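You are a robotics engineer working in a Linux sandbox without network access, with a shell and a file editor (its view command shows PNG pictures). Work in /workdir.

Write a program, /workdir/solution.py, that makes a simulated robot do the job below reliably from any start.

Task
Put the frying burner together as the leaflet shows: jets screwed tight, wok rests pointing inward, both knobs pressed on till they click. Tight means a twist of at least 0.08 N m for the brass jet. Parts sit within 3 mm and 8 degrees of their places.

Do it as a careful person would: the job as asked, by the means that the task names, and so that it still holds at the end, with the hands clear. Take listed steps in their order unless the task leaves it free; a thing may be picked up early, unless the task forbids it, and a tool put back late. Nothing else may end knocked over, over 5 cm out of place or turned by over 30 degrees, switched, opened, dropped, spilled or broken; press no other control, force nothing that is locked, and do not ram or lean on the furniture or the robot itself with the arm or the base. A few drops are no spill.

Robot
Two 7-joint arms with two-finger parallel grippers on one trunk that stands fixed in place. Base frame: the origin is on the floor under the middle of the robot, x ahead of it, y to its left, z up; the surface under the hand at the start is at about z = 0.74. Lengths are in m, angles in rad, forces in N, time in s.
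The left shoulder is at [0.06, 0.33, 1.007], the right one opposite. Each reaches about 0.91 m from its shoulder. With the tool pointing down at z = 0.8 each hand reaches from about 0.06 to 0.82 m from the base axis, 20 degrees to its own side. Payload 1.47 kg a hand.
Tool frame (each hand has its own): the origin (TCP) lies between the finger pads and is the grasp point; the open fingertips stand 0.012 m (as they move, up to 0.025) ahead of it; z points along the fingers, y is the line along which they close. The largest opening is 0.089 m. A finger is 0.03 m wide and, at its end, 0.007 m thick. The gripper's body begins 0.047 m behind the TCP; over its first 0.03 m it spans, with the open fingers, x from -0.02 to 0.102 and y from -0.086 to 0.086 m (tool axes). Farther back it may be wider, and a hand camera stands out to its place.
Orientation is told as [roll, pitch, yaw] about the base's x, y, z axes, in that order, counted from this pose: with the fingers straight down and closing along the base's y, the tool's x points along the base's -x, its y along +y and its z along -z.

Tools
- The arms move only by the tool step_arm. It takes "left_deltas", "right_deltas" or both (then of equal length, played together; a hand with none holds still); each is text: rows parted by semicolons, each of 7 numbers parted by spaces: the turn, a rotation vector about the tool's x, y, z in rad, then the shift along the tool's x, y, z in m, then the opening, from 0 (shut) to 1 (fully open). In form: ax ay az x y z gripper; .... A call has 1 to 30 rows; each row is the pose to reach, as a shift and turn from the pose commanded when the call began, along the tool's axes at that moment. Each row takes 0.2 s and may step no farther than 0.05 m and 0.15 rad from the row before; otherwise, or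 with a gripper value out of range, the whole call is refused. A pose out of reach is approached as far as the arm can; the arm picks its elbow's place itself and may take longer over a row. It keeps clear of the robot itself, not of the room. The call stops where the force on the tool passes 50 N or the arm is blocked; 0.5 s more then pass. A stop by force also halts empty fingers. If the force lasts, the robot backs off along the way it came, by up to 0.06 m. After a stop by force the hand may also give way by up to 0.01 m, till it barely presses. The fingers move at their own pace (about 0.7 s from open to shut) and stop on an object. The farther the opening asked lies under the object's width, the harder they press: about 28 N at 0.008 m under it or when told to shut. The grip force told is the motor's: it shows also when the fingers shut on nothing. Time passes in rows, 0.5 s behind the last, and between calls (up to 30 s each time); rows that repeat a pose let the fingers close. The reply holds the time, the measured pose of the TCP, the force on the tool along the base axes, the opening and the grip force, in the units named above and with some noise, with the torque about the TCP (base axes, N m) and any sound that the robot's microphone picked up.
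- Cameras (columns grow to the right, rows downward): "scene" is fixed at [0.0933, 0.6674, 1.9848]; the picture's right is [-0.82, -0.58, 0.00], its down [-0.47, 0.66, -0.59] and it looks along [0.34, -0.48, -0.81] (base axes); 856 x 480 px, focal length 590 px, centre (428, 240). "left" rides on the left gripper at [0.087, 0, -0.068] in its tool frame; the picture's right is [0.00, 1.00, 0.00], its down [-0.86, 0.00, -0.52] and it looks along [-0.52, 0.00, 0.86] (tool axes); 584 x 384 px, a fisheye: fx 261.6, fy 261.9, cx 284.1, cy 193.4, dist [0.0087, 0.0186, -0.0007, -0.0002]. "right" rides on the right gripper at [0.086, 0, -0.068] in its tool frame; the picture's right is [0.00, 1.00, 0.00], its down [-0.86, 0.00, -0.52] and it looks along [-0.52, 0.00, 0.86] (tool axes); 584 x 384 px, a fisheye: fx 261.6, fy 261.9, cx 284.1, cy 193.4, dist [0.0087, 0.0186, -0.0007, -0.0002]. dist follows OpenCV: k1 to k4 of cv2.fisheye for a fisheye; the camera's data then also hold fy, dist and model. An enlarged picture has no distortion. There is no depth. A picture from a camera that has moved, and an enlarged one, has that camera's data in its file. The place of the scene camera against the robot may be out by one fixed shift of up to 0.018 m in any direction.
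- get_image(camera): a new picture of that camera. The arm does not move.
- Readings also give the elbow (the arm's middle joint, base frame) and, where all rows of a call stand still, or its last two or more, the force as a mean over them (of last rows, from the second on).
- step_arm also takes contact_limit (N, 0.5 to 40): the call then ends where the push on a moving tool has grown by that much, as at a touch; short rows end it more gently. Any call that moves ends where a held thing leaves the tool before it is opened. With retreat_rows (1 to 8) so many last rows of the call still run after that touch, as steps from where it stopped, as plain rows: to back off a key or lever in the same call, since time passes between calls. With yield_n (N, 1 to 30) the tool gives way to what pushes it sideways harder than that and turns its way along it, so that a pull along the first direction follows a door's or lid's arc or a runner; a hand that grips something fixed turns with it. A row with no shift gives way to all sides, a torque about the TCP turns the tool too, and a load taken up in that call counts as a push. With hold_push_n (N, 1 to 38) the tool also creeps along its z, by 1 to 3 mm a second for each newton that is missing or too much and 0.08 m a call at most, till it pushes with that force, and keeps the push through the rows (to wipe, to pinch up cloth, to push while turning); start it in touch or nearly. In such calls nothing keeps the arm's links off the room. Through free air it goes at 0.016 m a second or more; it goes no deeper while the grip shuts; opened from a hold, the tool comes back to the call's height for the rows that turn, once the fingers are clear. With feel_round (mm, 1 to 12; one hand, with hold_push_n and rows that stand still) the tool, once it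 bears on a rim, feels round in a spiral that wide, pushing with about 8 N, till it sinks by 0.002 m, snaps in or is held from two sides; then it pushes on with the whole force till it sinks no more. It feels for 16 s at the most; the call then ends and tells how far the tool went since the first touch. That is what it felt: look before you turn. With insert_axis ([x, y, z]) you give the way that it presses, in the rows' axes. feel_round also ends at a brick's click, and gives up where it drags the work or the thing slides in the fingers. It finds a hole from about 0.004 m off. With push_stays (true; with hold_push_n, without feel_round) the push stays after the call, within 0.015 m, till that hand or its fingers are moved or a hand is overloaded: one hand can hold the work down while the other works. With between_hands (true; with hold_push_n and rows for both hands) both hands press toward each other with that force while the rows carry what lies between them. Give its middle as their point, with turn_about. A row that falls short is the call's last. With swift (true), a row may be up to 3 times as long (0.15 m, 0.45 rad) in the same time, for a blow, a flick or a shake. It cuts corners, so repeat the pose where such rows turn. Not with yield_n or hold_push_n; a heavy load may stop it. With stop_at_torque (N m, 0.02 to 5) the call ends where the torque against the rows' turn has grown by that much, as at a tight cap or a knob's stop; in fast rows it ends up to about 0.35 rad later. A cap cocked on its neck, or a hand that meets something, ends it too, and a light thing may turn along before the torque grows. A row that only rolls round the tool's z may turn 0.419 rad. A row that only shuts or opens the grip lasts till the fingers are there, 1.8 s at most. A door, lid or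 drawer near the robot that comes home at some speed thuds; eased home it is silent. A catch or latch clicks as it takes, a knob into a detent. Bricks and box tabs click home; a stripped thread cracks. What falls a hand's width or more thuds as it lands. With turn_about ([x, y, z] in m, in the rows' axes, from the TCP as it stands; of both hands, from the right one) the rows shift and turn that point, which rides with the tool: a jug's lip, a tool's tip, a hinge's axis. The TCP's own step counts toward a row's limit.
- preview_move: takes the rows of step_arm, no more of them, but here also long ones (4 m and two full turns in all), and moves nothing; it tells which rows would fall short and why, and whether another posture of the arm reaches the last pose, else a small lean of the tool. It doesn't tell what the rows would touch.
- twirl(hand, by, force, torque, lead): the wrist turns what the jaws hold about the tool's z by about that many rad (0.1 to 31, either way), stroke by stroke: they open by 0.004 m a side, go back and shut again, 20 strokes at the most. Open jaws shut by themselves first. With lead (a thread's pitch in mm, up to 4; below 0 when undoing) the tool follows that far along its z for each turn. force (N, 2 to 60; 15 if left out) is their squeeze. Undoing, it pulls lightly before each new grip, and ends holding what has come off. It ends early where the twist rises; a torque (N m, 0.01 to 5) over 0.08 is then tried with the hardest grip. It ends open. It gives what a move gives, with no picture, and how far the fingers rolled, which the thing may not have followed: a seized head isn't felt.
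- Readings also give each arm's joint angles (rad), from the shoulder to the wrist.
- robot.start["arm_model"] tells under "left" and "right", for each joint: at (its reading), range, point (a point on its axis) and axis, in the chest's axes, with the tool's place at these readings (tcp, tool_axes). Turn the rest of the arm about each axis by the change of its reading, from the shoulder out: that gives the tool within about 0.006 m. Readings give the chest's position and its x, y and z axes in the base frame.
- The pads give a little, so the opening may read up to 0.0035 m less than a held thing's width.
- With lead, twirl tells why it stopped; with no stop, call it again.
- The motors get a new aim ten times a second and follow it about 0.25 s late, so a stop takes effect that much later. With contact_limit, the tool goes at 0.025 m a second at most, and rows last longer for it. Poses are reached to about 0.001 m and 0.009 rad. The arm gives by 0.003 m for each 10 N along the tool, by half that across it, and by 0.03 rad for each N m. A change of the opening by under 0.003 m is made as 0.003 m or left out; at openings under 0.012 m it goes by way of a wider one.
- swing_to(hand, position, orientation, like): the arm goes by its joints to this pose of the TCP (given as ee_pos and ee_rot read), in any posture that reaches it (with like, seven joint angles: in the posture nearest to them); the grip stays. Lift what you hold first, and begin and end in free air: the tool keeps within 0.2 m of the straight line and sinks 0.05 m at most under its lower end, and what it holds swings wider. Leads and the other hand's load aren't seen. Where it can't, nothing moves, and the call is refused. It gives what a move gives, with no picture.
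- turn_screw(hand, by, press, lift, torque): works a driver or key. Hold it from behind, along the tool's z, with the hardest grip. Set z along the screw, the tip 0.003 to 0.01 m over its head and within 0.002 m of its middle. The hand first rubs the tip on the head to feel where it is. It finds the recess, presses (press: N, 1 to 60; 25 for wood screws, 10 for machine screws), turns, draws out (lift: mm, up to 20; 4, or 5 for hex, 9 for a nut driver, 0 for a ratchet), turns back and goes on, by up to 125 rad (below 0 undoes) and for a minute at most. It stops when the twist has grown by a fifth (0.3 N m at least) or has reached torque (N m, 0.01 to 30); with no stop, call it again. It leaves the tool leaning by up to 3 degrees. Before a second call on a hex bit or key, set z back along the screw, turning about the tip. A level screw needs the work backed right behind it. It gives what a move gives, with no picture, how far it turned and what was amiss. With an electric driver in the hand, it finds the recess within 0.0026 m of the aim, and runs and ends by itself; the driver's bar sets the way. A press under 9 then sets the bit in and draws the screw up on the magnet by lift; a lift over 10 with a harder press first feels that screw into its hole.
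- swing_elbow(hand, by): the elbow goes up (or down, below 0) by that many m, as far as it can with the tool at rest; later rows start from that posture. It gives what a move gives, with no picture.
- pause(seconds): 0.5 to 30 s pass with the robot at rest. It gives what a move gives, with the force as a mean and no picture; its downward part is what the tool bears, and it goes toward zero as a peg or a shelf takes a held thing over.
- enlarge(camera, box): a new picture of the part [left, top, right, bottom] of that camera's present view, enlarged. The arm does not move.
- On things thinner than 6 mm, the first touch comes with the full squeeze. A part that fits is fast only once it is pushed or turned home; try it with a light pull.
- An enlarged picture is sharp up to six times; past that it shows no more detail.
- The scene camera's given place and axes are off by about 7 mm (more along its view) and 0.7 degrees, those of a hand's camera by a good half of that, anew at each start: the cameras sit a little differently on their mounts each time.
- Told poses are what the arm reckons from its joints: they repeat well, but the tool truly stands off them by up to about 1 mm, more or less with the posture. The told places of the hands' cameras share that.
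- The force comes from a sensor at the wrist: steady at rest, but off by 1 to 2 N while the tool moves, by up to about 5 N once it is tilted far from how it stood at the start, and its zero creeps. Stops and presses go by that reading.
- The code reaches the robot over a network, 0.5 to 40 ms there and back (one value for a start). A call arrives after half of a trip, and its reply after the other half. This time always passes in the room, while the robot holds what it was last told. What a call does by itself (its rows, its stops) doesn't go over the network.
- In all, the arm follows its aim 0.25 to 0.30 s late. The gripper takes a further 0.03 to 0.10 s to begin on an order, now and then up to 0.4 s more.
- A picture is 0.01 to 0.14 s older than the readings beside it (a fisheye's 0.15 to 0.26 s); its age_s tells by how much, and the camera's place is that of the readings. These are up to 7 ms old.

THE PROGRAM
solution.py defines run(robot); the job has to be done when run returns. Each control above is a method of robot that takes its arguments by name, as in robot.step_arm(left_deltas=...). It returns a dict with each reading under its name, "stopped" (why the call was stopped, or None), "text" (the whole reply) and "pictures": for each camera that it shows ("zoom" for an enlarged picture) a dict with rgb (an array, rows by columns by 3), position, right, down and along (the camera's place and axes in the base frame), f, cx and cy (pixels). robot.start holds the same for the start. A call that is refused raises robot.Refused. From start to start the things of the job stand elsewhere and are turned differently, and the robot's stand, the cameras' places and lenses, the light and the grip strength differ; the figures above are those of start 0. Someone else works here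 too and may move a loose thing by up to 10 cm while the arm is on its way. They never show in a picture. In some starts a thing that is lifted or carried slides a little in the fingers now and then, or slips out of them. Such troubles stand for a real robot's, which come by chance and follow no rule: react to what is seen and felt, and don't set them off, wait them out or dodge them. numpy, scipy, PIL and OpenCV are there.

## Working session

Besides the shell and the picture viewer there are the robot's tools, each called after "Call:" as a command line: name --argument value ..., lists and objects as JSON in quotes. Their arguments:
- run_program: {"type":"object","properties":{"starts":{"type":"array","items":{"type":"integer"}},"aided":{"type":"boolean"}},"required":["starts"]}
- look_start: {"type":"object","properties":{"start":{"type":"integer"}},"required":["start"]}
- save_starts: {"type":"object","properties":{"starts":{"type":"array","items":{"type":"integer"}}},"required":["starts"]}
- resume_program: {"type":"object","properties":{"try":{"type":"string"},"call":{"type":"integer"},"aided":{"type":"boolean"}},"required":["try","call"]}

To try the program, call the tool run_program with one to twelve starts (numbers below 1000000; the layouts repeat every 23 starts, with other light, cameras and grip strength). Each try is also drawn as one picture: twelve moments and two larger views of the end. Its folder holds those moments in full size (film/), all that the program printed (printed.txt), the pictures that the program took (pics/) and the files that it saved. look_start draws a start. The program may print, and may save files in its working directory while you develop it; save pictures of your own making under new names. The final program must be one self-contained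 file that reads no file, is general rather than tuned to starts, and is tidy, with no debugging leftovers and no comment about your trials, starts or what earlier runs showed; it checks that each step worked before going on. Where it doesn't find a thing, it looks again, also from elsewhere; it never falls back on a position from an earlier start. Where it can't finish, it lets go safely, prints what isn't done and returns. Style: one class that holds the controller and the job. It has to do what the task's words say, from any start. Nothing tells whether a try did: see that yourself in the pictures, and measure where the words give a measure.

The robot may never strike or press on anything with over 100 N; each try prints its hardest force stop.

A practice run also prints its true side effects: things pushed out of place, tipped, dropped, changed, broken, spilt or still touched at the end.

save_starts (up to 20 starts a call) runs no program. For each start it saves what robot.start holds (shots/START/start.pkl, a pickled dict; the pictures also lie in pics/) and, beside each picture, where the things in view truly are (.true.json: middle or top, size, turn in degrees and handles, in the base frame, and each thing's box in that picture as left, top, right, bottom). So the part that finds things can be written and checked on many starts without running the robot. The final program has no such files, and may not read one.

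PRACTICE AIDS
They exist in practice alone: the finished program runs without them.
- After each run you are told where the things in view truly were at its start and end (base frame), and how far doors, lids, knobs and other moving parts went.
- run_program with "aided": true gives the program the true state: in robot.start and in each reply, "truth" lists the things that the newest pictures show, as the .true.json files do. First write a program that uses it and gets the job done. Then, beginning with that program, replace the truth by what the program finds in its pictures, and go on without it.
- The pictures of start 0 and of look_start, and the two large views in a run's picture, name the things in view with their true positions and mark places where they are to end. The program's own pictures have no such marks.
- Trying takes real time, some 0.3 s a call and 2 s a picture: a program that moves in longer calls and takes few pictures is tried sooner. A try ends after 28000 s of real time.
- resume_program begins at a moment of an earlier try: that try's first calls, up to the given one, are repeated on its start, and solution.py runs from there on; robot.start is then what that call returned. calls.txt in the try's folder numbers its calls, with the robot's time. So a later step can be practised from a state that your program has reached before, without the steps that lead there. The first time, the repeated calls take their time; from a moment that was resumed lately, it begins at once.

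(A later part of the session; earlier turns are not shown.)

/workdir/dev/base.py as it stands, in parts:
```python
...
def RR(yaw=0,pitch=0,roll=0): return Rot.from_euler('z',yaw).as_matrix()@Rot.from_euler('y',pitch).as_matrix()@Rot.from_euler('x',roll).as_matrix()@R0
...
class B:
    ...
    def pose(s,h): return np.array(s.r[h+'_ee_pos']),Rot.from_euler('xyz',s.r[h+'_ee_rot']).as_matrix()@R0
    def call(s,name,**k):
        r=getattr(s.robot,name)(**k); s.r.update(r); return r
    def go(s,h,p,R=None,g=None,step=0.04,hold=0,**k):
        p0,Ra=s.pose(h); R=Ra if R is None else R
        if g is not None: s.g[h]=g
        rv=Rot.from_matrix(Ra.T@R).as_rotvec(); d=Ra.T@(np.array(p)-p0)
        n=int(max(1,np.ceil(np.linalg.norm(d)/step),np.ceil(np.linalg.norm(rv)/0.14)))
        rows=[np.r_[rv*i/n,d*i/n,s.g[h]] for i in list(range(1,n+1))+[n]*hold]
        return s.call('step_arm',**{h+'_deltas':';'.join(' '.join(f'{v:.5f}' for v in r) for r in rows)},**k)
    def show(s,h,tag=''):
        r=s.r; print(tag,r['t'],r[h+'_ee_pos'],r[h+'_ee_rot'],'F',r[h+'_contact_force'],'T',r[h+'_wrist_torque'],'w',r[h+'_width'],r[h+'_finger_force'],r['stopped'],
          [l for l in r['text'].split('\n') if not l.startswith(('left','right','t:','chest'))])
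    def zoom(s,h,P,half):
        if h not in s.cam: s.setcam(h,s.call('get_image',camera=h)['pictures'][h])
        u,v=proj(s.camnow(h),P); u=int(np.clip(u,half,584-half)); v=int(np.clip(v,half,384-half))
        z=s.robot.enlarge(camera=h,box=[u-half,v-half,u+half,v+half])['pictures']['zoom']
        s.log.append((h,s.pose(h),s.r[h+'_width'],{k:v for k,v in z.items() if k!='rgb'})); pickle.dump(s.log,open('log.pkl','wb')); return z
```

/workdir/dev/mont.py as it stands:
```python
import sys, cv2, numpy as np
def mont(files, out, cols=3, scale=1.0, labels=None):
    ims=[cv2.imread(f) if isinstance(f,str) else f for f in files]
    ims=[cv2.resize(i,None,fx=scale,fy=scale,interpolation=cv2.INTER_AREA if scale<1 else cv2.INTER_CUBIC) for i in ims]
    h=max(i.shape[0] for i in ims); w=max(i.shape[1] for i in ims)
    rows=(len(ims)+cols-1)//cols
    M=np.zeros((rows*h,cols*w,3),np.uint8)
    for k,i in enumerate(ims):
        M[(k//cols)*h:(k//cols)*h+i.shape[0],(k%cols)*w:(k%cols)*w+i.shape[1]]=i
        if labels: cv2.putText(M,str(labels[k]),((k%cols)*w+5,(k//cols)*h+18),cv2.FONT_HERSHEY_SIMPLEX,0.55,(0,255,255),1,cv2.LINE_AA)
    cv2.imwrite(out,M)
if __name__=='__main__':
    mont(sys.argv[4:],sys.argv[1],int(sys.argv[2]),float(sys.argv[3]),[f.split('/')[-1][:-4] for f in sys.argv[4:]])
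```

```bash
cd /workdir; ls runs; cat > dev/pr.sh <<'E'
#!/bin/bash
sed 's/; the commanded pose now lies on the row.s line, as far along as the tool got//g; s/the force on the tool changed by as much as was asked/TOUCH/g' $1/printed.txt | cut -c1-${2:-400}
E
chmod +x dev/pr.sh; dev/pr.sh runs/007*
```

```text
002_start0
003_start0
004_start0
005_start0
006_start0
007_start0
   true brass jet [0.368, -0.177, 0.755] -176.0 0
grip 83.5 [0.3684, -0.1773, 0.783] [0.005, 0.0, -1.003] F [-0.1, 0.1, 0.0] T [-0.01, -0.02, 0.0] w 0.0068 0.1 None []
lifted 86.0 [0.3692, -0.1771, 0.9303] [-0.005, 0.0, -0.997] F [-0.1, 0.1, 0.1] T [-0.02, -0.02, 0.0] w 0.0068 0.1 None []
   true brass jet [0.415, -0.224, 0.755] 178.0 0
above 89.9 [0.6666, -0.0601, 0.8719] [0.002, 0.0, -1.005] F [0.0, 0.1, 0.1] T [-0.02, -0.01, 0.0] w 0.0068 0.1 None []
down (seated 0.8553) 94.2 [0.6666, -0.0602, 0.8528] [0.0, 0.0, -0.997] F [0.0, 0.0, 0.0] T [-0.01, -0.01, -0.01] w 0.0068 0.0 None []
   true brass jet [0.744, -0.209, 0.755] -112.0 0
pushed 96.9 [0.6671, -0.0604, 0.8489] [0.005, 0.0, -0.996] F [-1.1, -0.1, 5.2] T [-0.06, 0.03, 0.01] w 0.0072 0.4 None []
twirl 99.0 [0.6667, -0.0608, 0.8486] [0.003, 0.0, -0.996] F [-0.4, -0.1, 0.9] T [-0.02, 0.0, 0.0] w 0.0 21.6 the jaws are shut, and hold nothing ['fingers rolled: 0.0', 'strokes: 0', 'stopped: the jaws are shut, and hold nothing']
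   true brass jet [0.744, -0.209, 0.755] -112.0 0
twirl 102.2 [0.667, -0.0609, 0.8486] [0.005, 0.0, -0.996] F [0.2, 0.1, 0.3] T [-0.01, 0.02, 0.0] w 0.0 23.0 the jaws are shut, and hold nothing ['fingers rolled: 0.0', 'strokes: 0', 'stopped: the jaws are shut, and hold nothing']
   true brass jet [0.744, -0.209, 0.755] -112.0 0
twirl 105.3 [0.667, -0.0609, 0.8486] [0.005, 0.0, -0.996] F [0.1, 0.2, 0.4] T [-0.03, 0.01, 0.0] w 0.0 22.3 the jaws are shut, and hold nothing ['fingers rolled: 0.0', 'strokes: 0', 'stopped: the jaws are shut, and hold nothing']
   true brass jet [0.744, -0.209, 0.755] -112.0 0
twirl 108.5 [0.667, -0.0609, 0.8486] [0.005, 0.0, -0.996] F [0.0, 0.0, 0.4] T [-0.01, 0.0, 0.0] w 0.0 21.6 the jaws are shut, and hold nothing ['fingers rolled: 0.0', 'strokes: 0', 'stopped: the jaws are shut, and hold nothing']
   true brass jet [0.744, -0.209, 0.755] -112.0 0
   true red valve knob [0.425, 0.005, 0.756] -73.0 0
grip 116.7 [0.4262, 0.0036, 0.783] [0.002, -0.004, -0.101] F [-0.3, 0.1, 0.1] T [-0.02, -0.05, 0.0] w 0.0336 22.9 None []
lifted 119.3 [0.4267, 0.0041, 0.9298] [-0.005, 0.005, -0.099] F [0.0, 0.2, -0.1] T [-0.02, -0.01, 0.0] w 0.0336 23.4 None []
   true red valve knob [0.425, 0.004, 0.903] -73.0 1
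down (want 0.8187) 125.4 [0.5181, 0.0069, 0.8205] [0.001, 0.0, -0.1] F [0.1, 0.1, 0.9] T [0.0, -0.02, 0.0] w 0.0336 23.3 stopped in row 13 (right hand): TOUCH ["stopped in row 13 (right hand): TOUCH"]
pushed 10 127.6 [0.5185, 0.007, 0.8204] [0.004, -0.002, -0.101] F [-1.9, -1.8, 9.6] T [-0.05, 0.12, 0.0] w 0.0336 23.9 None []
pushed 20 129.8 [0.5186, 0.0069, 0.8202] [0.002, 0.0, -0.099] F [-7.5, -5.6, 20.0] T [-0.16, 0.22, 0.01] w 0.0336 23.1 None []
pushed 30 131.9 [0.52, 0.0062, 0.8145] [0.005, -0.005, -0.103] F [-8.2, -7.4, 26.6] T [-0.22, 0.24, -0.03] w 0.0336 22.9 None ['heard: snap']
   true red valve knob [0.517, 0.007, 0.792] -72.0 0
   true wok rest [0.394, -0.277, 0.781] -72.0 0
grip 141.7 [0.3977, -0.2888, 0.8106] [0.003, 0.002, -1.246] F [-0.5, -0.6, 0.2] T [-0.06, 0.02, -0.01] w 0.012 26.6 None []
lifted 143.9 [0.3979, -0.2884, 0.9296] [-0.002, 0.0, -1.244] F [0.0, 0.0, -2.3] T [0.0, -0.01, 0.0] w 0.012 26.6 None []
   true wok rest [0.394, -0.277, 0.9] -71.0 0
down (want 0.8602) 150.2 [0.5943, -0.091, 0.8611] [0.0, -0.002, -2.355] F [-0.2, 0.0, -2.0] T [-0.02, 0.0, -0.01] w 0.012 26.4 stopped in row 10 (right hand): TOUCH ["stopped in row 10 (right hand): TOUCH"]
   true wok rest [0.603, -0.082, 0.831] -135.0 0
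   true flame spreader [0.445, 0.173, 0.755] -84.0 0
grip 163.9 [0.4455, 0.1732, 0.7799] [-0.003, -0.004, 0.005] F [0.0, 0.3, 1.0] T [0.06, 0.03, 0.0] w 0.0496 23.3 None []
lifted 166.3 [0.4459, 0.1746, 0.9298] [-0.005, 0.002, -0.003] F [0.1, -0.4, -1.0] T [0.06, 0.02, 0.0] w 0.0496 23.0 None []
   true flame spreader [0.446, 0.175, 0.905] -83.0 1
down (want 0.8739) 172.7 [0.6657, -0.0205, 0.8739] [0.004, 0.002, 0.0] F [-0.8, 0.8, 2.5] T [0.09, 0.07, 0.0] w 0.0496 22.7 None []
   true flame spreader [0.665, -0.02, 0.849] -83.0 0
   true wind shield [0.601, 0.407, 0.76] -17.0 0
grip 183.7 [0.5309, 0.4074, 0.7859] [-0.002, 0.001, 1.574] F [-0.3, -0.3, 0.5] T [0.06, 0.04, 0.01] w 0.0044 26.2 None []
lifted 186.3 [0.5305, 0.4076, 0.9301] [0.007, 0.002, 1.571] F [0.2, -0.5, -2.0] T [0.09, 0.17, 0.0] w 0.0044 26.3 None []
   true wind shield [0.601, 0.407, 0.904] -17.0 1
[('step_arm', 2.17, 2.2), ('step_arm', 0.99, 0.9), ('get_image', 1.41, 0.0), ('step_arm', 1.62, 1.5), ('step_arm', 1.33, 1.3), ('step_arm', 2.06, 1.5), ('pause', 1.02, 1.0), ('get_image', 1.29, 0.0), ('get_image', 1.16, 0.0), ('step_arm', 2.21, 2.7), ('step_arm', 1.78, 1.2), ('step_arm', 3.87, 4.3), ('pause', 1.47, 1.1), ('get_image', 1.1, 0.0), ('step_arm', 2.68, 1.6), ('twirl', 5.54, 2.1), ('pau
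```

```bash
cd /workdir
cat dev/base.py > solution.py; cat >> solution.py <<'E'
def tip(w): return np.sqrt(.055**2-(w/2-.009)**2)-.0297
def run(robot):
    b=B(robot); W=0.0887
    def true(h,name,near):
        T=[t for t in b.call('get_image',camera=h)['truth'] if name in t['name']]
        t=min(T,key=lambda t:np.linalg.norm(np.array(t['centre'][:2])-near)); print('   true',t['name'],t['centre'],t['yaw'],t['tilt']); return t
    def pick(h,xy,z,R,w):
        for k in range(2):
            b.go(h,[*xy,0.86],R,g=(w+0.012)/W); b.go(h,[*xy,z],R,hold=2)
            b.go(h,[*xy,z],R,g=0,hold=3); b.show(h,'grip'); p=b.pose(h)[0]
            b.go(h,[*xy,0.90],R); t=true(h,'jet',xy)
            if b.r[h+'_width']>0.01: return p[:2]-xy
            xy=np.array(t['centre'][:2])+[0.0006,-0.0006]
    h='right'; C=np.array([0.6652,-0.0205])
    for xy,a,g,yaw in (([0.3687,-0.1777],-np.pi/2+.035,0.018,-1.0),([0.3656,-0.3856],-5*np.pi/6+.035,0.0225,-1.0)):
        z=0.74+g+tip(0.016); o=pick(h,np.array(xy),z,RR(yaw),0.016)
        b.call('pause',seconds=0.5); b.zoom(h,b.pose(h)[0]-[0,0,0.025],60)
        S=C+0.04*np.array([np.cos(a),np.sin(a)])
        b.go(h,[*(S+o),0.90],RR(yaw)); b.go(h,[*(S+o),z+0.072+0.016],RR(yaw),hold=2); b.show(h,'above')
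        b.call('pause',seconds=0.5); b.zoom(h,[*S,0.83],70); true(h,'head',S)
        b.go(h,[*(S+o),z+0.07],RR(yaw),contact_limit=4,step=0.001); b.show(h,f'down (seated {z+0.072:.4f})')
        b.call('pause',seconds=0.5); b.zoom(h,[*S,0.83],50); true(h,'jet',S)
        b.call('step_arm',**{h+'_deltas':';'.join([f'0 0 0 0 0 0 {b.g[h]}']*5)},hold_push_n=5); b.show(h,'pushed')
        for k in range(4):
            r=b.call('twirl',hand=h,by=6.3 if k==0 else 12.6,force=15,torque=0.12,lead=1.25); b.show(h,'twirl')
            b.call('pause',seconds=0.5); b.zoom(h,[*S,0.83],50); true(h,'jet',S)
            if r['stopped'] and 'twist' in r['stopped']: break
        b.g[h]=b.r[h+'_width']/W; p,R=b.pose(h); b.go(h,[p[0],p[1],0.92],R); true(h,'head',S)
E
```

```text
(no output)
```

Call:
resume_program --try "runs/006_start0" --call 43 --aided true

```text
start 0: the program ran to its end; ended at 271 s after 72 calls; force stops 0; side effects: none; picture: runs/008_start0/film.png
truly, at the start (base frame, m): fibre seal middle [0.519, 0.186, 0.744], turned -91.0 degrees; burner head middle [0.643, 0.168, 0.766], turned -56.0 degrees; flame spreader middle [0.445, 0.173, 0.755], turned -84.0 degrees; wind shield middle [0.601, 0.407, 0.76], turned -17.0 degrees; wok rest middle [0.394, -0.277, 0.781], turned -72.0 degrees; wok rest middle [0.64, -0.226, 0.781], turned -86.0 degrees; wok rest middle [0.811, -0.35, 0.781], turned 18.0 degrees; wok rest middle [0.515, -0.427, 0.781], turned -148.0 degrees; brass jet middle [0.724, -0.251, 0.755], turned 45.0 degrees; brass jet middle [0.722, -0.481, 0.755], turned -43.0 degrees; brass jet middle [0.368, -0.177, 0.755], turned -176.0 degrees; brass jet middle [0.469, -0.354, 0.748], turned -13.0 degrees; brass jet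 middle [0.744, -0.209, 0.755], turned -112.0 degrees; brass jet middle [0.365, -0.385, 0.755], turned 6.0 degrees; red valve knob middle [0.425, 0.005, 0.756], turned -73.0 degrees; black valve knob middle [0.513, 0.252, 0.756], turned 85.0 degrees
truly, at the end (base frame, m): burner head middle [0.665, -0.02, 0.824], turned -31.0 degrees; flame spreader middle [0.445, 0.173, 0.755], turned -84.0 degrees; wind shield middle [0.601, 0.407, 0.76], turned -17.0 degrees; wok rest middle [0.394, -0.277, 0.781], turned -72.0 degrees; wok rest middle [0.64, -0.226, 0.781], turned -86.0 degrees; wok rest middle [0.811, -0.35, 0.781], turned 18.0 degrees; wok rest middle [0.515, -0.427, 0.781], turned -148.0 degrees; brass jet middle [0.724, -0.251, 0.755], turned 45.0 degrees; brass jet middle [0.722, -0.481, 0.755], turned -43.0 degrees; brass jet middle [0.665, -0.06, 0.828], turned -101.0 degrees; brass jet middle [0.469, -0.354, 0.748], turned -13.0 degrees; brass jet middle [0.744, -0.209, 0.755], turned -112.0 degrees; brass jet middle [0.63, -0.012, 0.82], turned -91.0 degrees; red valve knob middle [0.425, 0.005, 0.756], turned -73.0 degrees; black valve knob middle [0.513, 0.252, 0.756], turned 85.0 degrees; leaflet middle [0.905, -0.021, 0.873], turned -94.0 degrees
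, -0.0589, 0.8678] [0.019, 0.004, 2.97] F [-0.1, 0.0, 0.3] T [0.0, -0.01, -0.01] w 0.0239 0.0 the twist at the wrist rose to the torque asked for ['fingers rolled: 5.009', 'strokes: 6', 'stopped: the twist at the wrist rose to the torque asked for']
   true brass jet [0.665, -0.059, 0.828] -100.0 0
   true burner head [0.665, -0.019, 0.824] -30.0 0
grip 225.2 [0.366, -0.3861, 0.7879] [0.0, 0.0, -0.997] F [-0.1, -0.1, 0.0] T [0.01, -0.02, 0.0] w 0.0156 27.7 None []
   true brass jet [0.366, -0.384, 0.869] 5.0 1
above 232.2 [0.6311, -0.0426, 0.875] [-0.005, -0.007, -1.005] F [-0.3, 0.1, -0.2] T [-0.02, -0.04, -0.01] w 0.0156 28.0 None []
   true burner head [0.665, -0.019, 0.824] -30.0 0
down (seated 0.8598) 235.7 [0.6317, -0.0427, 0.8712] [-0.004, 0.002, -0.997] F [0.2, 0.1, 0.4] T [-0.01, -0.02, 0.0] w 0.0156 27.7 stopped in row 9 (right hand): the force on the tool changed by as much as was asked; the commanded pose now lies on the row's line, as far along as the tool got ["stopped in row 9 (right hand): the force on the tool changed by as much as was asked; the commanded pose now lies on the row's line, as far along as the tool got"]
   true brass jet [0.631, -0.041, 0.839] 6.0 1
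pushed 238.3 [0.6321, -0.0425, 0.8711] [-0.004, 0.002, -0.997] F [-1.7, -0.9, 4.5] T [-0.03, 0.08, 0.01] w 0.0156 27.8 None []
twirl 259.5 [0.6336, -0.0417, 0.867] [-0.002, -0.005, -2.567] F [-0.4, 0.1, 0.0] T [-0.02, -0.06, -0.01] w 0.0 22.7 the grip shut on nothing ['fingers rolled: 4.712', 'strokes: 2', 'stopped: the grip shut on nothing']
   true brass jet [0.63, -0.012, 0.82] -91.0 91
twirl 262.7 [0.6336, -0.0417, 0.867] [-0.002, -0.005, -2.567] F [-0.4, 0.1, 0.0] T [-0.02, -0.05, 0.0] w 0.0 22.6 the jaws are shut, and hold nothing ['fingers rolled: 0.0', 'strokes: 0', 'stopped: the jaws are shut, and hold nothing']
   true brass jet [0.63, -0.012, 0.82] -91.0 91
twirl 265.9 [0.6336, -0.0417, 0.867] [-0.002, -0.005, -2.567] F [-0.3, 0.2, -0.1] T [-0.03, -0.05, -0.01] w 0.0 22.4 the jaws are shut, and hold nothing ['fingers rolled: 0.0', 'strokes: 0', 'stopped: the jaws are shut, and hold nothing']
   true brass jet [0.63, -0.012, 0.82] -91.0 91
twirl 269.1 [0.6336, -0.0417, 0.867] [-0.002, -0.005, -2.567] F [-0.4, 0.1, -0.3] T [-0.02, -0.07, 0.0] w 0.0 22.6 the jaws are shut, and hold nothing ['fingers rolled: 0.0', 'strokes: 0', 'stopped: the jaws are shut, and hold nothing']
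   true brass jet [0.63, -0.012, 0.82] -91.0 91
   true burner head [0.665, -0.02, 0.824] -31.0 0
```

```bash
cd /workdir; dev/pr.sh runs/008* 600; python3 dev/mont.py pics/m.png 6 0.48 runs/008_start0/pics/*zoom.png
```

```text
grip 82.6 [0.3692, -0.1772, 0.7832] [-0.002, 0.0, -1.002] F [-0.1, 0.1, -0.1] T [-0.01, -0.01, -0.01] w 0.0 22.8 None []
   true brass jet [0.415, -0.224, 0.755] 178.0 0
grip 88.3 [0.4155, -0.2247, 0.7835] [0.003, 0.0, -1.002] F [0.0, -0.2, 0.2] T [0.02, 0.01, 0.0] w 0.016 27.5 None []
   true brass jet [0.416, -0.223, 0.872] 178.0 0
above 94.7 [0.6665, -0.0606, 0.8708] [0.003, 0.002, -0.998] F [0.0, 0.2, -0.2] T [-0.03, 0.0, -0.01] w 0.016 27.4 None []
   true burner head [0.665, -0.021, 0.824] -30.0 0
down (seated 0.8553) 98.0 [0.6667, -0.0604, 0.868] [0.003, 0.002, -0.998] F [0.4, 0.2, 0.5] T [-0.02, 0.02, -0.01] w 0.016 27.7 stopped in row 8 (right hand): TOUCH ["stopped in row 8 (right hand): TOUCH"]
   true brass jet [0.666, -0.059, 0.839] 178.0 0
pushed 100.7 [0.6667, -0.0605, 0.8678] [0.007, 0.0, -0.998] F [0.3, 0.3, 4.6] T [-0.02, 0.04, 0.0] w 0.016 27.9 None []
twirl 119.3 [0.666, -0.0613, 0.8633] [0.0, -0.002, 2.124] F [0.0, 0.1, 0.2] T [-0.02, -0.01, 0.0] w 0.0236 0.1 None ['fingers rolled: 6.301', 'strokes: 3']
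   true brass jet [0.666, -0.06, 0.831] 180.0 0
twirl 168.6 [0.6664, -0.0597, 0.8625] [0.009, 0.003, 2.086] F [-0.1, 0.0, 0.1] T [0.0, -0.03, 0.0] w 0.0249 0.0 None ['fingers rolled: 12.601', 'strokes: 6']
   true brass jet [0.667, -0.06, 0.829] -180.0 0
twirl 215.6 [0.6671, -0.0589, 0.8678] [0.019, 0.004, 2.97] F [-0.1, 0.0, 0.3] T [0.0, -0.01, -0.01] w 0.0239 0.0 the twist at the wrist rose to the torque asked for ['fingers rolled: 5.009', 'strokes: 6', 'stopped: the twist at the wrist rose to the torque asked for']
   true brass jet [0.665, -0.059, 0.828] -100.0 0
   true burner head [0.665, -0.019, 0.824] -30.0 0
grip 225.2 [0.366, -0.3861, 0.7879] [0.0, 0.0, -0.997] F [-0.1, -0.1, 0.0] T [0.01, -0.02, 0.0] w 0.0156 27.7 None []
   true brass jet [0.366, -0.384, 0.869] 5.0 1
above 232.2 [0.6311, -0.0426, 0.875] [-0.005, -0.007, -1.005] F [-0.3, 0.1, -0.2] T [-0.02, -0.04, -0.01] w 0.0156 28.0 None []
   true burner head [0.665, -0.019, 0.824] -30.0 0
down (seated 0.8598) 235.7 [0.6317, -0.0427, 0.8712] [-0.004, 0.002, -0.997] F [0.2, 0.1, 0.4] T [-0.01, -0.02, 0.0] w 0.0156 27.7 stopped in row 9 (right hand): TOUCH ["stopped in row 9 (right hand): TOUCH"]
   true brass jet [0.631, -0.041, 0.839] 6.0 1
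pushed 238.3 [0.6321, -0.0425, 0.8711] [-0.004, 0.002, -0.997] F [-1.7, -0.9, 4.5] T [-0.03, 0.08, 0.01] w 0.0156 27.8 None []
twirl 259.5 [0.6336, -0.0417, 0.867] [-0.002, -0.005, -2.567] F [-0.4, 0.1, 0.0] T [-0.02, -0.06, -0.01] w 0.0 22.7 the grip shut on nothing ['fingers rolled: 4.712', 'strokes: 2', 'stopped: the grip shut on nothing']
   true brass jet [0.63, -0.012, 0.82] -91.0 91
twirl 262.7 [0.6336, -0.0417, 0.867] [-0.002, -0.005, -2.567] F [-0.4, 0.1, 0.0] T [-0.02, -0.05, 0.0] w 0.0 22.6 the jaws are shut, and hold nothing ['fingers rolled: 0.0', 'strokes: 0', 'stopped: the jaws are shut, and hold nothing']
   true brass jet [0.63, -0.012, 0.82] -91.0 91
twirl 265.9 [0.6336, -0.0417, 0.867] [-0.002, -0.005, -2.567] F [-0.3, 0.2, -0.1] T [-0.03, -0.05, -0.01] w 0.0 22.4 the jaws are shut, and hold nothing ['fingers rolled: 0.0', 'strokes: 0', 'stopped: the jaws are shut, and hold nothing']
   true brass jet [0.63, -0.012, 0.82] -91.0 91
twirl 269.1 [0.6336, -0.0417, 0.867] [-0.002, -0.005, -2.567] F [-0.4, 0.1, -0.3] T [-0.02, -0.07, 0.0] w 0.0 22.6 the jaws are shut, and hold nothing ['fingers rolled: 0.0', 'strokes: 0', 'stopped: the jaws are shut, and hold nothing']
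   true brass jet [0.63, -0.012, 0.82] -91.0 91
   true burner head [0.665, -0.02, 0.824] -31.0 0
```

View /workdir/pics/m.png

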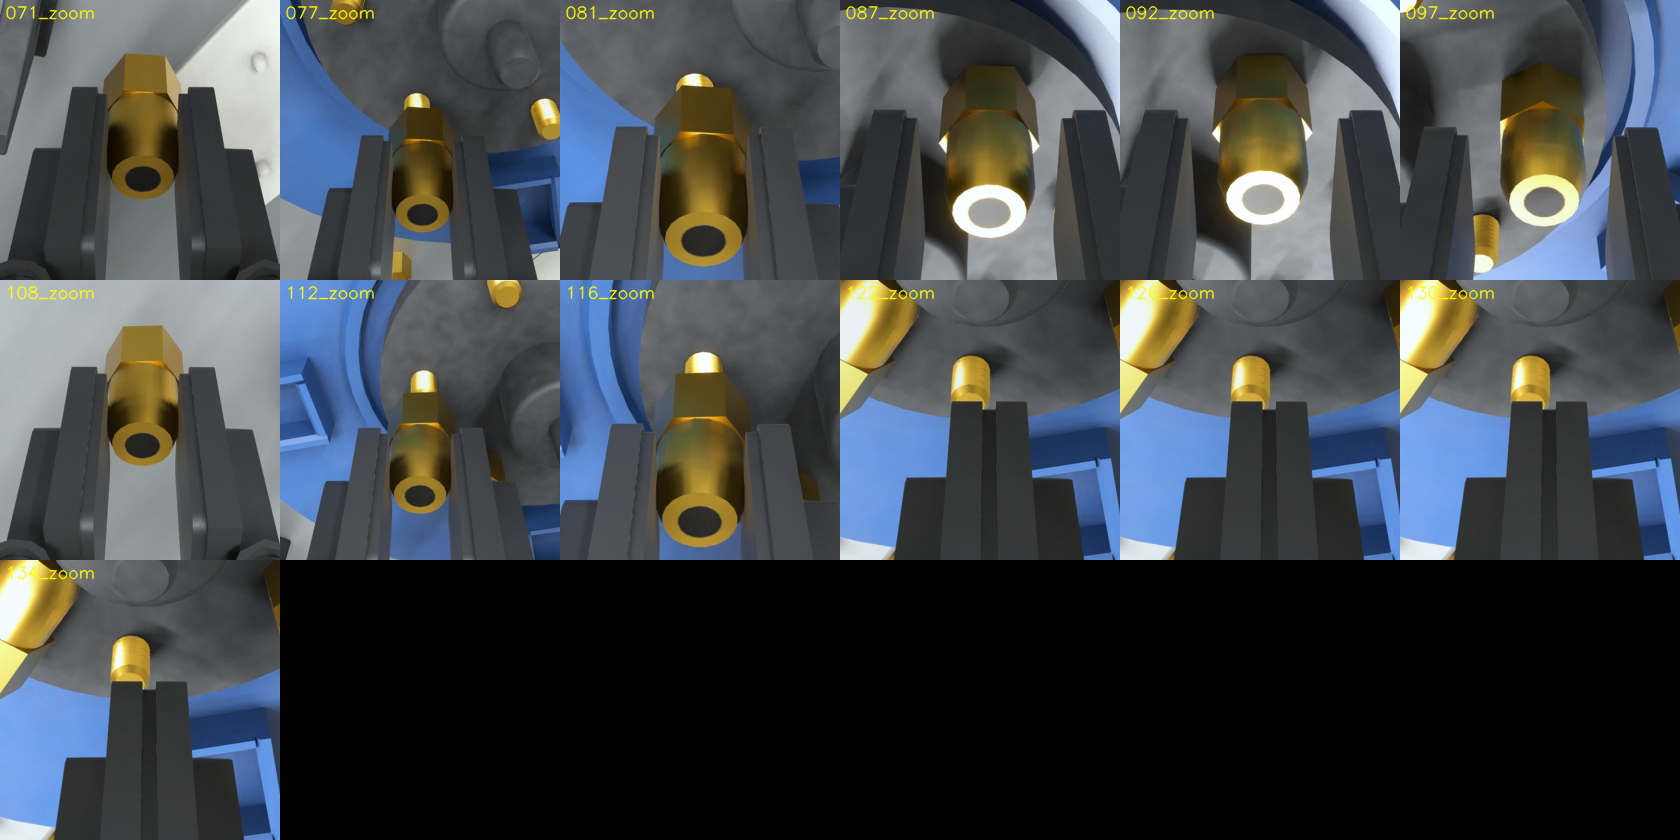

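```bash
cd /workdir
mkdir -p dev/src; cat > dev/src/00_head.py <<'E'
"""Assembles the frying burner as its leaflet shows.

The hand cameras are calibrated on the burner base, the loose parts are found in a survey of the
table, and each part is then measured from close by, gripped, measured again in the fingers, fitted
under force control and checked in a picture.  Poses are 4 x 4 matrices; shapes are given in mm.
"""
from itertools import product
from types import SimpleNamespace as Record

import cv2
import numpy as np
from scipy.spatial import ConvexHull
from scipy.spatial.transform import Rotation

MM = 0.001
HANDS = ('left', 'right')
SIDE = {'left': 1, 'right': -1}
TOOL_DOWN = np.diag([-1.0, 1.0, -1.0, 1.0])
FULL_OPENING = 0.0887
WRIST_BEHIND, WRIST_ASIDE, WRIST_REACH = 0.247, 0.076, 0.640
WORK_AREA = ((0.20, 1.00), (-0.66, 0.62))
DECK = 0.050            # top of the burner base above the table
STUD_CIRCLE = 0.040
SOCKET_CIRCLE = 0.100
STEMS = {'red knob': (-0.148, 0.027), 'black knob': (-0.148, -0.027)}


class BurnerJob:
    """The controller of both arms, and the job that they do."""

    def __init__(self, robot):
        self.robot = robot
        self.now = dict(robot.start)
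        self.shapes = self.make_shapes()
        chest = np.array(self.now['chest position'])
        self.shoulder = {h: chest + self.now['arm_model'][h]['point'][0] for h in HANDS}
        self.aim = {h: self.tool(h) for h in HANDS}
        self.opening = {h: self.now[h + '_width'] for h in HANDS}
        self.mount_error = {h: np.eye(4) for h in HANDS}
        self.lens, self.mount, self.views = {}, {}, []
        for hand in HANDS:
            data = (robot.start['pictures'] if hand in robot.start['pictures']
                    else robot.get_image(camera=hand)['pictures'])[hand]
            self.mount[hand] = np.linalg.inv(self.tool(hand)) @ self.told_camera(data)
            self.lens[hand] = self.picture(hand, data)
            self.views.append(self.lens[hand])
        self.table = 0.74
        self.base = {}          # the burner base as each arm sees it
        self.things = []        # loose parts, fitted parts and the jet rack
        self.active = None      # the hand that is out over the table
        self.held = None
E
cat > dev/src/10_geom.py <<'E'

    # ------------------------------------------------------------------ poses and shapes

    @staticmethod
    def frame(place=(0, 0, 0), yaw=0.0, pitch=0.0, roll=0.0):
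        pose = np.eye(4)
        pose[:3, :3] = Rotation.from_euler('xyz', [roll, pitch, yaw]).as_matrix()
        pose[:3, 3] = place
        return pose

    @staticmethod
    def nudge(change):
        """The pose made of a shift (first three numbers) and a rotation vector."""
        pose = np.eye(4)
        pose[:3, :3] = cv2.Rodrigues(np.asarray(change[3:6], float))[0]
        pose[:3, 3] = change[:3]
        return pose

    @staticmethod
    def difference(start, end):
        """Shift and rotation vector that lead from one pose to another, in the first one's axes."""
        step = np.linalg.inv(start) @ end
        return np.r_[step[:3, 3], Rotation.from_matrix(step[:3, :3]).as_rotvec()]

    @staticmethod
    def apply(pose, points):
        return np.asarray(points) @ pose[:3, :3].T + pose[:3, 3]

    @staticmethod
    def shifted(pose, x=0.0, y=0.0, z=0.0):
        pose = pose.copy()
        pose[..., :3, 3] += (x, y, z)
        return pose

    @staticmethod
    def wrap(angle, period=2 * np.pi):
        return (angle + period / 2) % period - period / 2

    @staticmethod
    def yaw_of(pose):
        return np.arctan2(-pose[..., 0, 1], pose[..., 1, 1])

    @staticmethod
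    def lathe(profile, sides=32, at=(0, 0)):
        turn = np.arange(sides) * 2 * np.pi / sides
        return np.array([(at[0] + r * np.cos(a), at[1] + r * np.sin(a), z) for r, z in profile for a in turn])

    @staticmethod
    def tube(inner, outer, low, high, sides):
        return [np.array([(r * np.cos(a), r * np.sin(a), z) for r in (inner, outer) for z in (low, high)
                          for a in np.array([i, i + 1]) * 2 * np.pi / sides]) for i in range(sides)]

    @staticmethod
    def block(xs, ys, zs):
        return np.array(list(product(xs, ys, zs)), float)

    @staticmethod
    def slab(outline, half):
        """An outline in x and z, drawn out along y."""
        return np.array([(x, y, z) for x, z in outline for y in (-half, half)], float)

    @staticmethod
    def shape(solids, spacing=None):
        """A union of convex solids; with a spacing also points along its edges, each with the
        edge's direction and the normals of the two faces that meet there."""
        solids = [np.asarray(s, float) * MM for s in solids]
        hulls = [ConvexHull(s) for s in solids]
        planes = [np.unique(h.equations.round(7), axis=0) for h in hulls]
        middles = np.array([s.mean(0) for s in solids])
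        radii = np.array([np.linalg.norm(s - m, axis=1).max() for s, m in zip(solids, middles)])
        shape = Record(solids=solids, planes=planes, middles=middles, radii=radii, corners=np.vstack(solids))
        shape.centre = np.average(middles, axis=0, weights=[h.volume for h in hulls])
        if spacing:
            rows = []
            for k, (solid, hull) in enumerate(zip(solids, hulls)):
                normals = hull.equations[:, :3]
                for i, side in product(range(len(normals)), range(3)):
                    j = hull.neighbors[i, side]
                    if j > i and normals[i] @ normals[j] < 0.9999:
                        a, b = solid[np.delete(hull.simplices[i], side)]
                        length = np.linalg.norm(b - a)
                        count = max(1, round(length / (spacing * MM)))
                        rows += [[k, *(a + t * (b - a)), *((b - a) / length), *normals[i], *normals[j]]
                                 for t in (np.arange(count) + 0.5) / count]
            rows = np.array(rows)
            for k, p in enumerate(planes):
                rows = rows[(rows[:, 0] == k) | ((rows[:, 1:4] @ p[:, :3].T + p[:, 3]).max(1) > 1e-5)]
            shape.points, shape.tangents, shape.face_a, shape.face_b = np.split(rows[:, 1:], 4, axis=1)
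        return shape

    def make_shapes(self):
        lathe, tube, block, slab, corner = self.lathe, self.tube, self.block, self.slab, 1 / np.cos(np.pi / 6)
        base = [lathe([(126.8, 40), (126.8, 49), (125.8, 50)], 96), *tube(61.9, 66.5, 49, 56, 48),
                lathe([(12 * corner, 49), (12 * corner, 69.3), (10.7 * corner, 71.5)], 6),
                block((-181.2, -130), (-51, 51), (0, 36))]
        base += [lathe([(3.9, 35), (3.9, 52.6), (2.8, 54)], 24, np.array(at) / MM) for at in STEMS.values()]
        feet = [block((-168, -144), (-80, -50), (0, 24))]
        for quarter in range(4):
            turn = self.frame(yaw=np.pi / 4 + quarter * np.pi / 2)
            feet.append(self.apply(turn, block((100, 160), (-15, 15), (0, 11))))
            feet.append(self.apply(turn, block((100, 130), (-15, 15), (0, 45))))
            for sign, (half, span, axes) in product((1, -1), ((16.5, 11.5, [0, 1, 2]), (11.5, 20.7, [1, 0, 2]))):
                wall = [(half, 49), (half + 4.2, 49), (half + 4.2, 62), (half + 1.5, 62), (half, 60.5)]
                wall = slab([(sign * x, z) for x, z in wall], span)[:, axes]
                base.append(self.apply(turn, wall + (SOCKET_CIRCLE / MM, 0, 0)))
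        studs = [lathe([(4, 13), (4, 24.5), (3, 26)], 24, at) for at in lathe([(STUD_CIRCLE / MM, 0)], 6)[:, :2]]
        knob = self.shape([lathe([(12, 0), (12, 21)]), lathe([(17, 20), (17, 30.5), (15.6, 32)])], 1.5)
        return {
            'base': self.shape(base, 4),
            'feet': self.shape(feet),
            'seal': self.shape(tube(14.5, 25, 0, 8, 48), 2),
            'head': self.shape([lathe([(54, 0), (54, 14)], 96), lathe([(16, 13), (16, 35), (15, 36)]),
                                lathe([(5, 35), (5, 50.5), (4, 52)], 24), *studs], 2),
            'jet': self.shape([lathe([(8.25 * corner, 0), (8.25 * corner, 14)], 6),
                               lathe([(8, 13), (8, 25.8), (6.2, 31)]), lathe([(3.6, 30), (3.6, 31.1)], 24)], 1),
            'spreader': self.shape([lathe([(13, 0), (13, 22)]),
                                    lathe([(25, 21), (25, 26), (24, 27), (15, 29.2), (4, 30.2)], 48)], 2),
            'shield': self.shape(tube(69.9, 72.7, 0, 40, 96), 5),
            'rest': self.shape([block((-15.8, 15.8), (-10.9, 10.9), (0, 16.2)), block((-14, 12), (-5.9, 5.9), (15, 47)),
                                slab([(-14, 45.8), (39.7, 45.8), (39.7, 54.8), (-4.4, 81.6), (-14, 81.6)], 5.9)], 2),
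            'red knob': knob,
            'black knob': knob,
        }

    @staticmethod
    def fingertip(width):
        """How far the fingertips stand ahead of the TCP at this opening."""
        return np.sqrt(0.055 ** 2 - (width / 2 - 0.009) ** 2) - 0.0297

    def hand_solids(self, width):
        """The fingers and the gripper's body, in mm and in the tool frame."""
        tip, pad = self.fingertip(width) / MM, width / 2 / MM
        solids = [self.block((-27, 27), (-55, 55), (-150, -45))]
        for mirror in ((1, 1, 1), (1, -1, 1)):
            link = [(pad + 1, tip - 44), (pad + 17, tip - 42), (pad + 52, tip - 64), (pad + 52, tip - 80), (25, -75)]
            solids += [self.block((-15, 15), (pad, pad + 7.2), (tip - 48, tip)) * mirror,
                       self.block((-9, 9), (pad + 7, pad + 13.7), (tip - 48, tip - 12)) * mirror,
                       self.slab(link, 16)[:, [1, 0, 2]] * mirror]
        return solids
E
cat > dev/src/20_move.py <<'E'

    # ------------------------------------------------------------------ moving the arms

    def call(self, control, **arguments):
        reply = getattr(self.robot, control)(**arguments)
        self.now.update(reply)
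        return reply

    def tool(self, hand):
        roll, pitch, yaw = self.now[hand + '_ee_rot']
        return self.frame(self.now[hand + '_ee_pos'], yaw, pitch, roll) @ TOOL_DOWN

    def arm_state(self, hand, poses):
        """How far the wrist is from the shoulder, and the heading of the arm, for tool poses."""
        axis = poses[..., :3, 2]
        arm = poses[..., :3, 3] - WRIST_BEHIND * axis - self.shoulder[hand]
        along = (arm * axis).sum(-1)
        across = np.linalg.norm(arm - along[..., None] * axis, axis=-1)
        return np.hypot(along, across - WRIST_ASIDE), np.arctan2(arm[..., 1], arm[..., 0])

    def wrist_turn(self, hand, poses):
        """The last joint's turn from the middle of its range, and the tool's yaw that has no jump there."""
        middle = self.arm_state(hand, poses)[1] + SIDE[hand] * np.pi
        turn = self.wrap(self.yaw_of(poses) - middle)
        return turn, middle + turn

    def coordinates(self, hand, pose, present=False):
        roll, pitch, yaw = Rotation.from_matrix((pose @ TOOL_DOWN)[:3, :3]).as_euler('xyz')
        turn, near = self.wrist_turn(hand, pose)
        if present:
            near += SIDE[hand] * self.now[hand + '_joint angles'][6] - turn
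        return np.r_[pose[:3, 3], near + self.wrap(yaw - near), pitch, roll]

    def path(self, hand, goals, stride, swing):
        """Poses along straight lines through the goals; the wrist turns the way that its range allows."""
        here, poses = self.coordinates(hand, self.aim[hand], present=True), []
        for goal in goals:
            there = self.coordinates(hand, goal)
            if abs(self.wrap(there[3] - here[3])) < 0.1 and np.linalg.norm(there[:2] - here[:2]) < 0.03:
                there[3] = here[3] + self.wrap(there[3] - here[3])
            way = there - here
            count = int(max(np.linalg.norm(way[:3]) / stride, np.abs(way[3:]).sum() / swing)) + 1
            for t in np.arange(1, count + 1) / count:
                point = here + t * way
                poses.append(self.frame(point[:3], *point[3:]) @ TOOL_DOWN)
            here = there
        return poses

    def rows(self, hand, poses, widths):
        """Poses and openings in the form that step_arm takes, with no jump in the rotation vector."""
        rows, last = [], np.zeros(3)
        for pose, width in zip(poses, widths):
            step = self.difference(self.aim[hand], pose)
            other = step[3:] * (1 - 2 * np.pi / max(np.linalg.norm(step[3:]), 1e-9))
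            last = min((step[3:], other), key=lambda turn: np.linalg.norm(turn - last))
            rows.append(' '.join(f'{v:.5f}' for v in (*last, *step[:3], np.clip(width / FULL_OPENING, 0, 1))))
        return ';'.join(rows)

    def play(self, hand, poses, widths=None, **options):
        """Runs through the poses; tells whether that went to the end without a stop."""
        widths = [self.opening[hand]] * len(poses) if widths is None else widths
        while poses:
            turned = np.cumsum([np.linalg.norm(self.difference(a, b)[3:])
                                for a, b in zip([self.aim[hand]] + poses[:29], poses)])
            count = len(turned) if options.get('stop_at_torque') else int((turned < 4.4).sum())
            reply = self.call('step_arm', **{hand + '_deltas': self.rows(hand, poses[:count], widths)}, **options)
            self.opening[hand] = widths[count - 1]
            error = self.difference(poses[count - 1], self.tool(hand))
            if reply['stopped'] or 'hold_push_n' in options or np.linalg.norm(error[:3]) > 0.003:
                self.aim[hand] = self.tool(hand)
            else:
                self.aim[hand] = poses[count - 1] @ self.nudge(0.4 * error)
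            if reply['stopped']:
                return False
            poses, widths = poses[count:], widths[count:]
        return True

    def move(self, hand, *goals, width=None, settle=0, stride=0.045, swing=0.14, **options):
        if width is not None:
            self.opening[hand] = min(width, FULL_OPENING)
        poses = self.path(hand, goals, stride, swing)
        return self.play(hand, poses + poses[-1:] * settle, **options)

    def set_fingers(self, hand, width):
        self.opening[hand] = min(width, FULL_OPENING)
        self.play(hand, [self.aim[hand]] * 2)
        return self.now[hand + '_width']

    def down_pose(self, place, yaw, lean=0.0):
        return self.frame(place, yaw, lean) @ TOOL_DOWN

    def fly(self, hand, goal, width=None, settle=3):
        """Takes the empty hand to a pose above everything on the table."""
        here = self.aim[hand]
        rise = [self.shifted(here, z=0.17 + self.table - here[2, 3])] if here[2, 3] < self.table + 0.16 else []
        if rise:
            self.move(hand, *rise)
        return self.move(hand, goal, width=width, settle=settle, swing=0.3, swift=True)

    def park(self, hand):
        place = (0.30, 0.44 * SIDE[hand], self.table + 0.30)
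        self.fly(hand, self.down_pose(place, SIDE[hand] * 1.2), FULL_OPENING, settle=0)

    def use(self, hand):
        """Makes room for this hand."""
        for other in HANDS:
            if other != hand and self.active in (other, None):
                self.park(other)
        self.active = hand
E
cat > dev/src/30_cam.py <<'E'

    # ------------------------------------------------------------------ cameras

    @staticmethod
    def told_camera(data):
        pose = np.eye(4)
        axes = np.column_stack([data['right'], data['down'], data['along']])
        pose[:3, :3] = Rotation.from_matrix(axes).as_matrix()
        pose[:3, 3] = data['position']
        return pose

    def picture(self, hand, data):
        told = self.told_camera(data)
        return Record(hand=hand, told=told, tool=told @ np.linalg.inv(self.mount[hand]),
                      width=self.now[hand + '_width'], rgb=np.asarray(data['rgb']),
                      focal=np.array([data['f'], data.get('fy', data['f'])]),
                      centre=np.array([data['cx'], data['cy']]),
                      fisheye=np.array(data['dist']) if data.get('model') == 'fisheye' else None)

    def camera(self, view):
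        return view.told @ self.mount_error[view.hand]

    def project(self, view, points, camera=None):
        camera = self.camera(view) if camera is None else camera
        local = (np.asarray(points) - camera[:3, 3]) @ camera[:3, :3]
        if view.fisheye is None:
            return view.centre + view.focal * local[..., :2] / np.maximum(local[..., 2:], 1e-4)
        radius = np.linalg.norm(local[..., :2], axis=-1, keepdims=True) + 1e-12
        angle = np.arctan2(radius, local[..., 2:])
        angle = angle * np.polyval([*view.fisheye[::-1], 1], angle * angle)
        return view.centre + view.focal * local[..., :2] * angle / radius

    def ray(self, view, pixel):
        flat = (np.asarray(pixel, float) - view.centre) / view.focal
        if view.fisheye is not None:
            angle = bent = np.linalg.norm(flat) + 1e-12
            for _ in range(8):
                angle = bent / np.polyval([*view.fisheye[::-1], 1], angle * angle)
            flat = flat * np.tan(min(angle, 1.5)) / bent
        return self.camera(view)[:3, :3] @ np.r_[flat, 1.0]

    def on_level(self, view, pixel, height):
        """Where the line of sight through a pixel meets a level plane."""
        origin, ray = self.camera(view)[:3, 3], self.ray(view, pixel)
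        return origin + ray * (height - origin[2]) / min(ray[2], -1e-3)

    def snap(self, hand):
        return self.picture(hand, self.robot.get_image(camera=hand)['pictures'][hand])

    def zoom(self, hand, points, border=12):
        """An enlarged picture of the part of the present view that holds these points."""
        lens = self.lens[hand]
        pixels = self.project(lens, points, self.tool(hand) @ self.mount[hand] @ self.mount_error[hand])
        size = np.array(lens.rgb.shape[1::-1])
        low, high = np.clip(pixels.min(0), 0, size), np.clip(pixels.max(0), 0, size)
        half = int(np.clip((high - low).max() / 2 + border, 50, 150))
        middle = np.clip((low + high) / 2, half, size - half).astype(int)
        box = [int(v) for v in (*(middle - half), *(middle + half))]
        return self.picture(hand, self.robot.enlarge(camera=hand, box=box)['pictures']['zoom'])
E
cat > dev/build.sh <<'E'
#!/bin/bash
# usage: dev/build.sh [experiment.py]  -> solution.py ; always refreshes dev/core.py
cd /workdir; cat dev/src/*.py > dev/core.py; cp dev/core.py solution.py
if [ -n "$1" ]; then cat "$@" >> solution.py; fi
python3 -m py_compile solution.py && wc -l solution.py
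E
chmod +x dev/build.sh
cat > dev/exp_survey.py <<'E'


def run(robot):
    import pickle, time
    t0=time.time()
    j=BurnerJob(robot); cal={}
    # rough base from the blue blob
    best=None
    for v in j.views:
        X,Y=np.meshgrid(np.arange(0.45,0.85,0.002),np.arange(-0.35,0.35,0.002),indexing='ij')
        uv=j.project(v,np.stack([X,Y,np.full_like(X,0.79)],-1)).astype(np.float32)
        o=cv2.remap(v.rgb,uv[...,0],uv[...,1],1).astype(np.float32)
        m=(o[...,2]>1.45*o[...,0]+5).astype(np.float32); best=m if best is None else np.maximum(best,m)
    k=np.zeros((127,127),np.float32); cv2.circle(k,(63,63),63,1,-1)
    s=cv2.filter2D(best,-1,k,borderType=cv2.BORDER_CONSTANT); i=np.unravel_index(s.argmax(),s.shape); C=np.array([X[i],Y[i],0.79]); print('base',C)
    rim=j.lathe([(0.127,0)],16)+C
    for h in ('right','left'):
        j.use(h); s=SIDE[h]; cal[h]=[]
        d=C[:2]-j.shoulder[h][:2]; hd=np.arctan2(d[1],d[0]); Q=j.shoulder[h][:2]+d*min(0.66/np.linalg.norm(d),0.92)
        Q2=j.shoulder[h][:2]+d*(1-0.09/np.linalg.norm(d))
        for p,turn,lean in (([*Q2,0.90],0.5,-0.55),([*Q,0.93],0.5,0),([*Q,0.93],2.2,0),([*Q,0.93],3.9,0),([*Q,0.93],5.6,0)):
            j.fly(h,j.down_pose(p,hd+s*turn,lean),FULL_OPENING); cal[h].append(j.zoom(h,rim)); j.views.append(j.snap(h))
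            print(h,j.now['t'],j.difference(j.down_pose(p,hd+s*turn,lean),j.tool(h)).round(4),j.now['stopped'],j.now[h+'_joint angles'])
        for x,y,yaw in ((0.64,0.36,5.8),(0.64,0.40,4.7),(0.50,0.33,3.14),(0.55,0.22,1.57),(0.40,0.25,0.5)):
            j.fly(h,j.down_pose((x,s*y,0.98),s*yaw),FULL_OPENING); j.views.append(j.snap(h))
            print(h,j.now['t'],j.difference(j.down_pose((x,s*y,0.98),s*yaw),j.tool(h)).round(4),j.now['stopped'],j.now[h+'_joint angles'])
    pickle.dump(dict(views=j.views,cal=cal,C=C),open('survey.pkl','wb'))
    print('real',t0,time.time()-t0)
E
dev/build.sh dev/exp_survey.py
```

```text
386 solution.py
```

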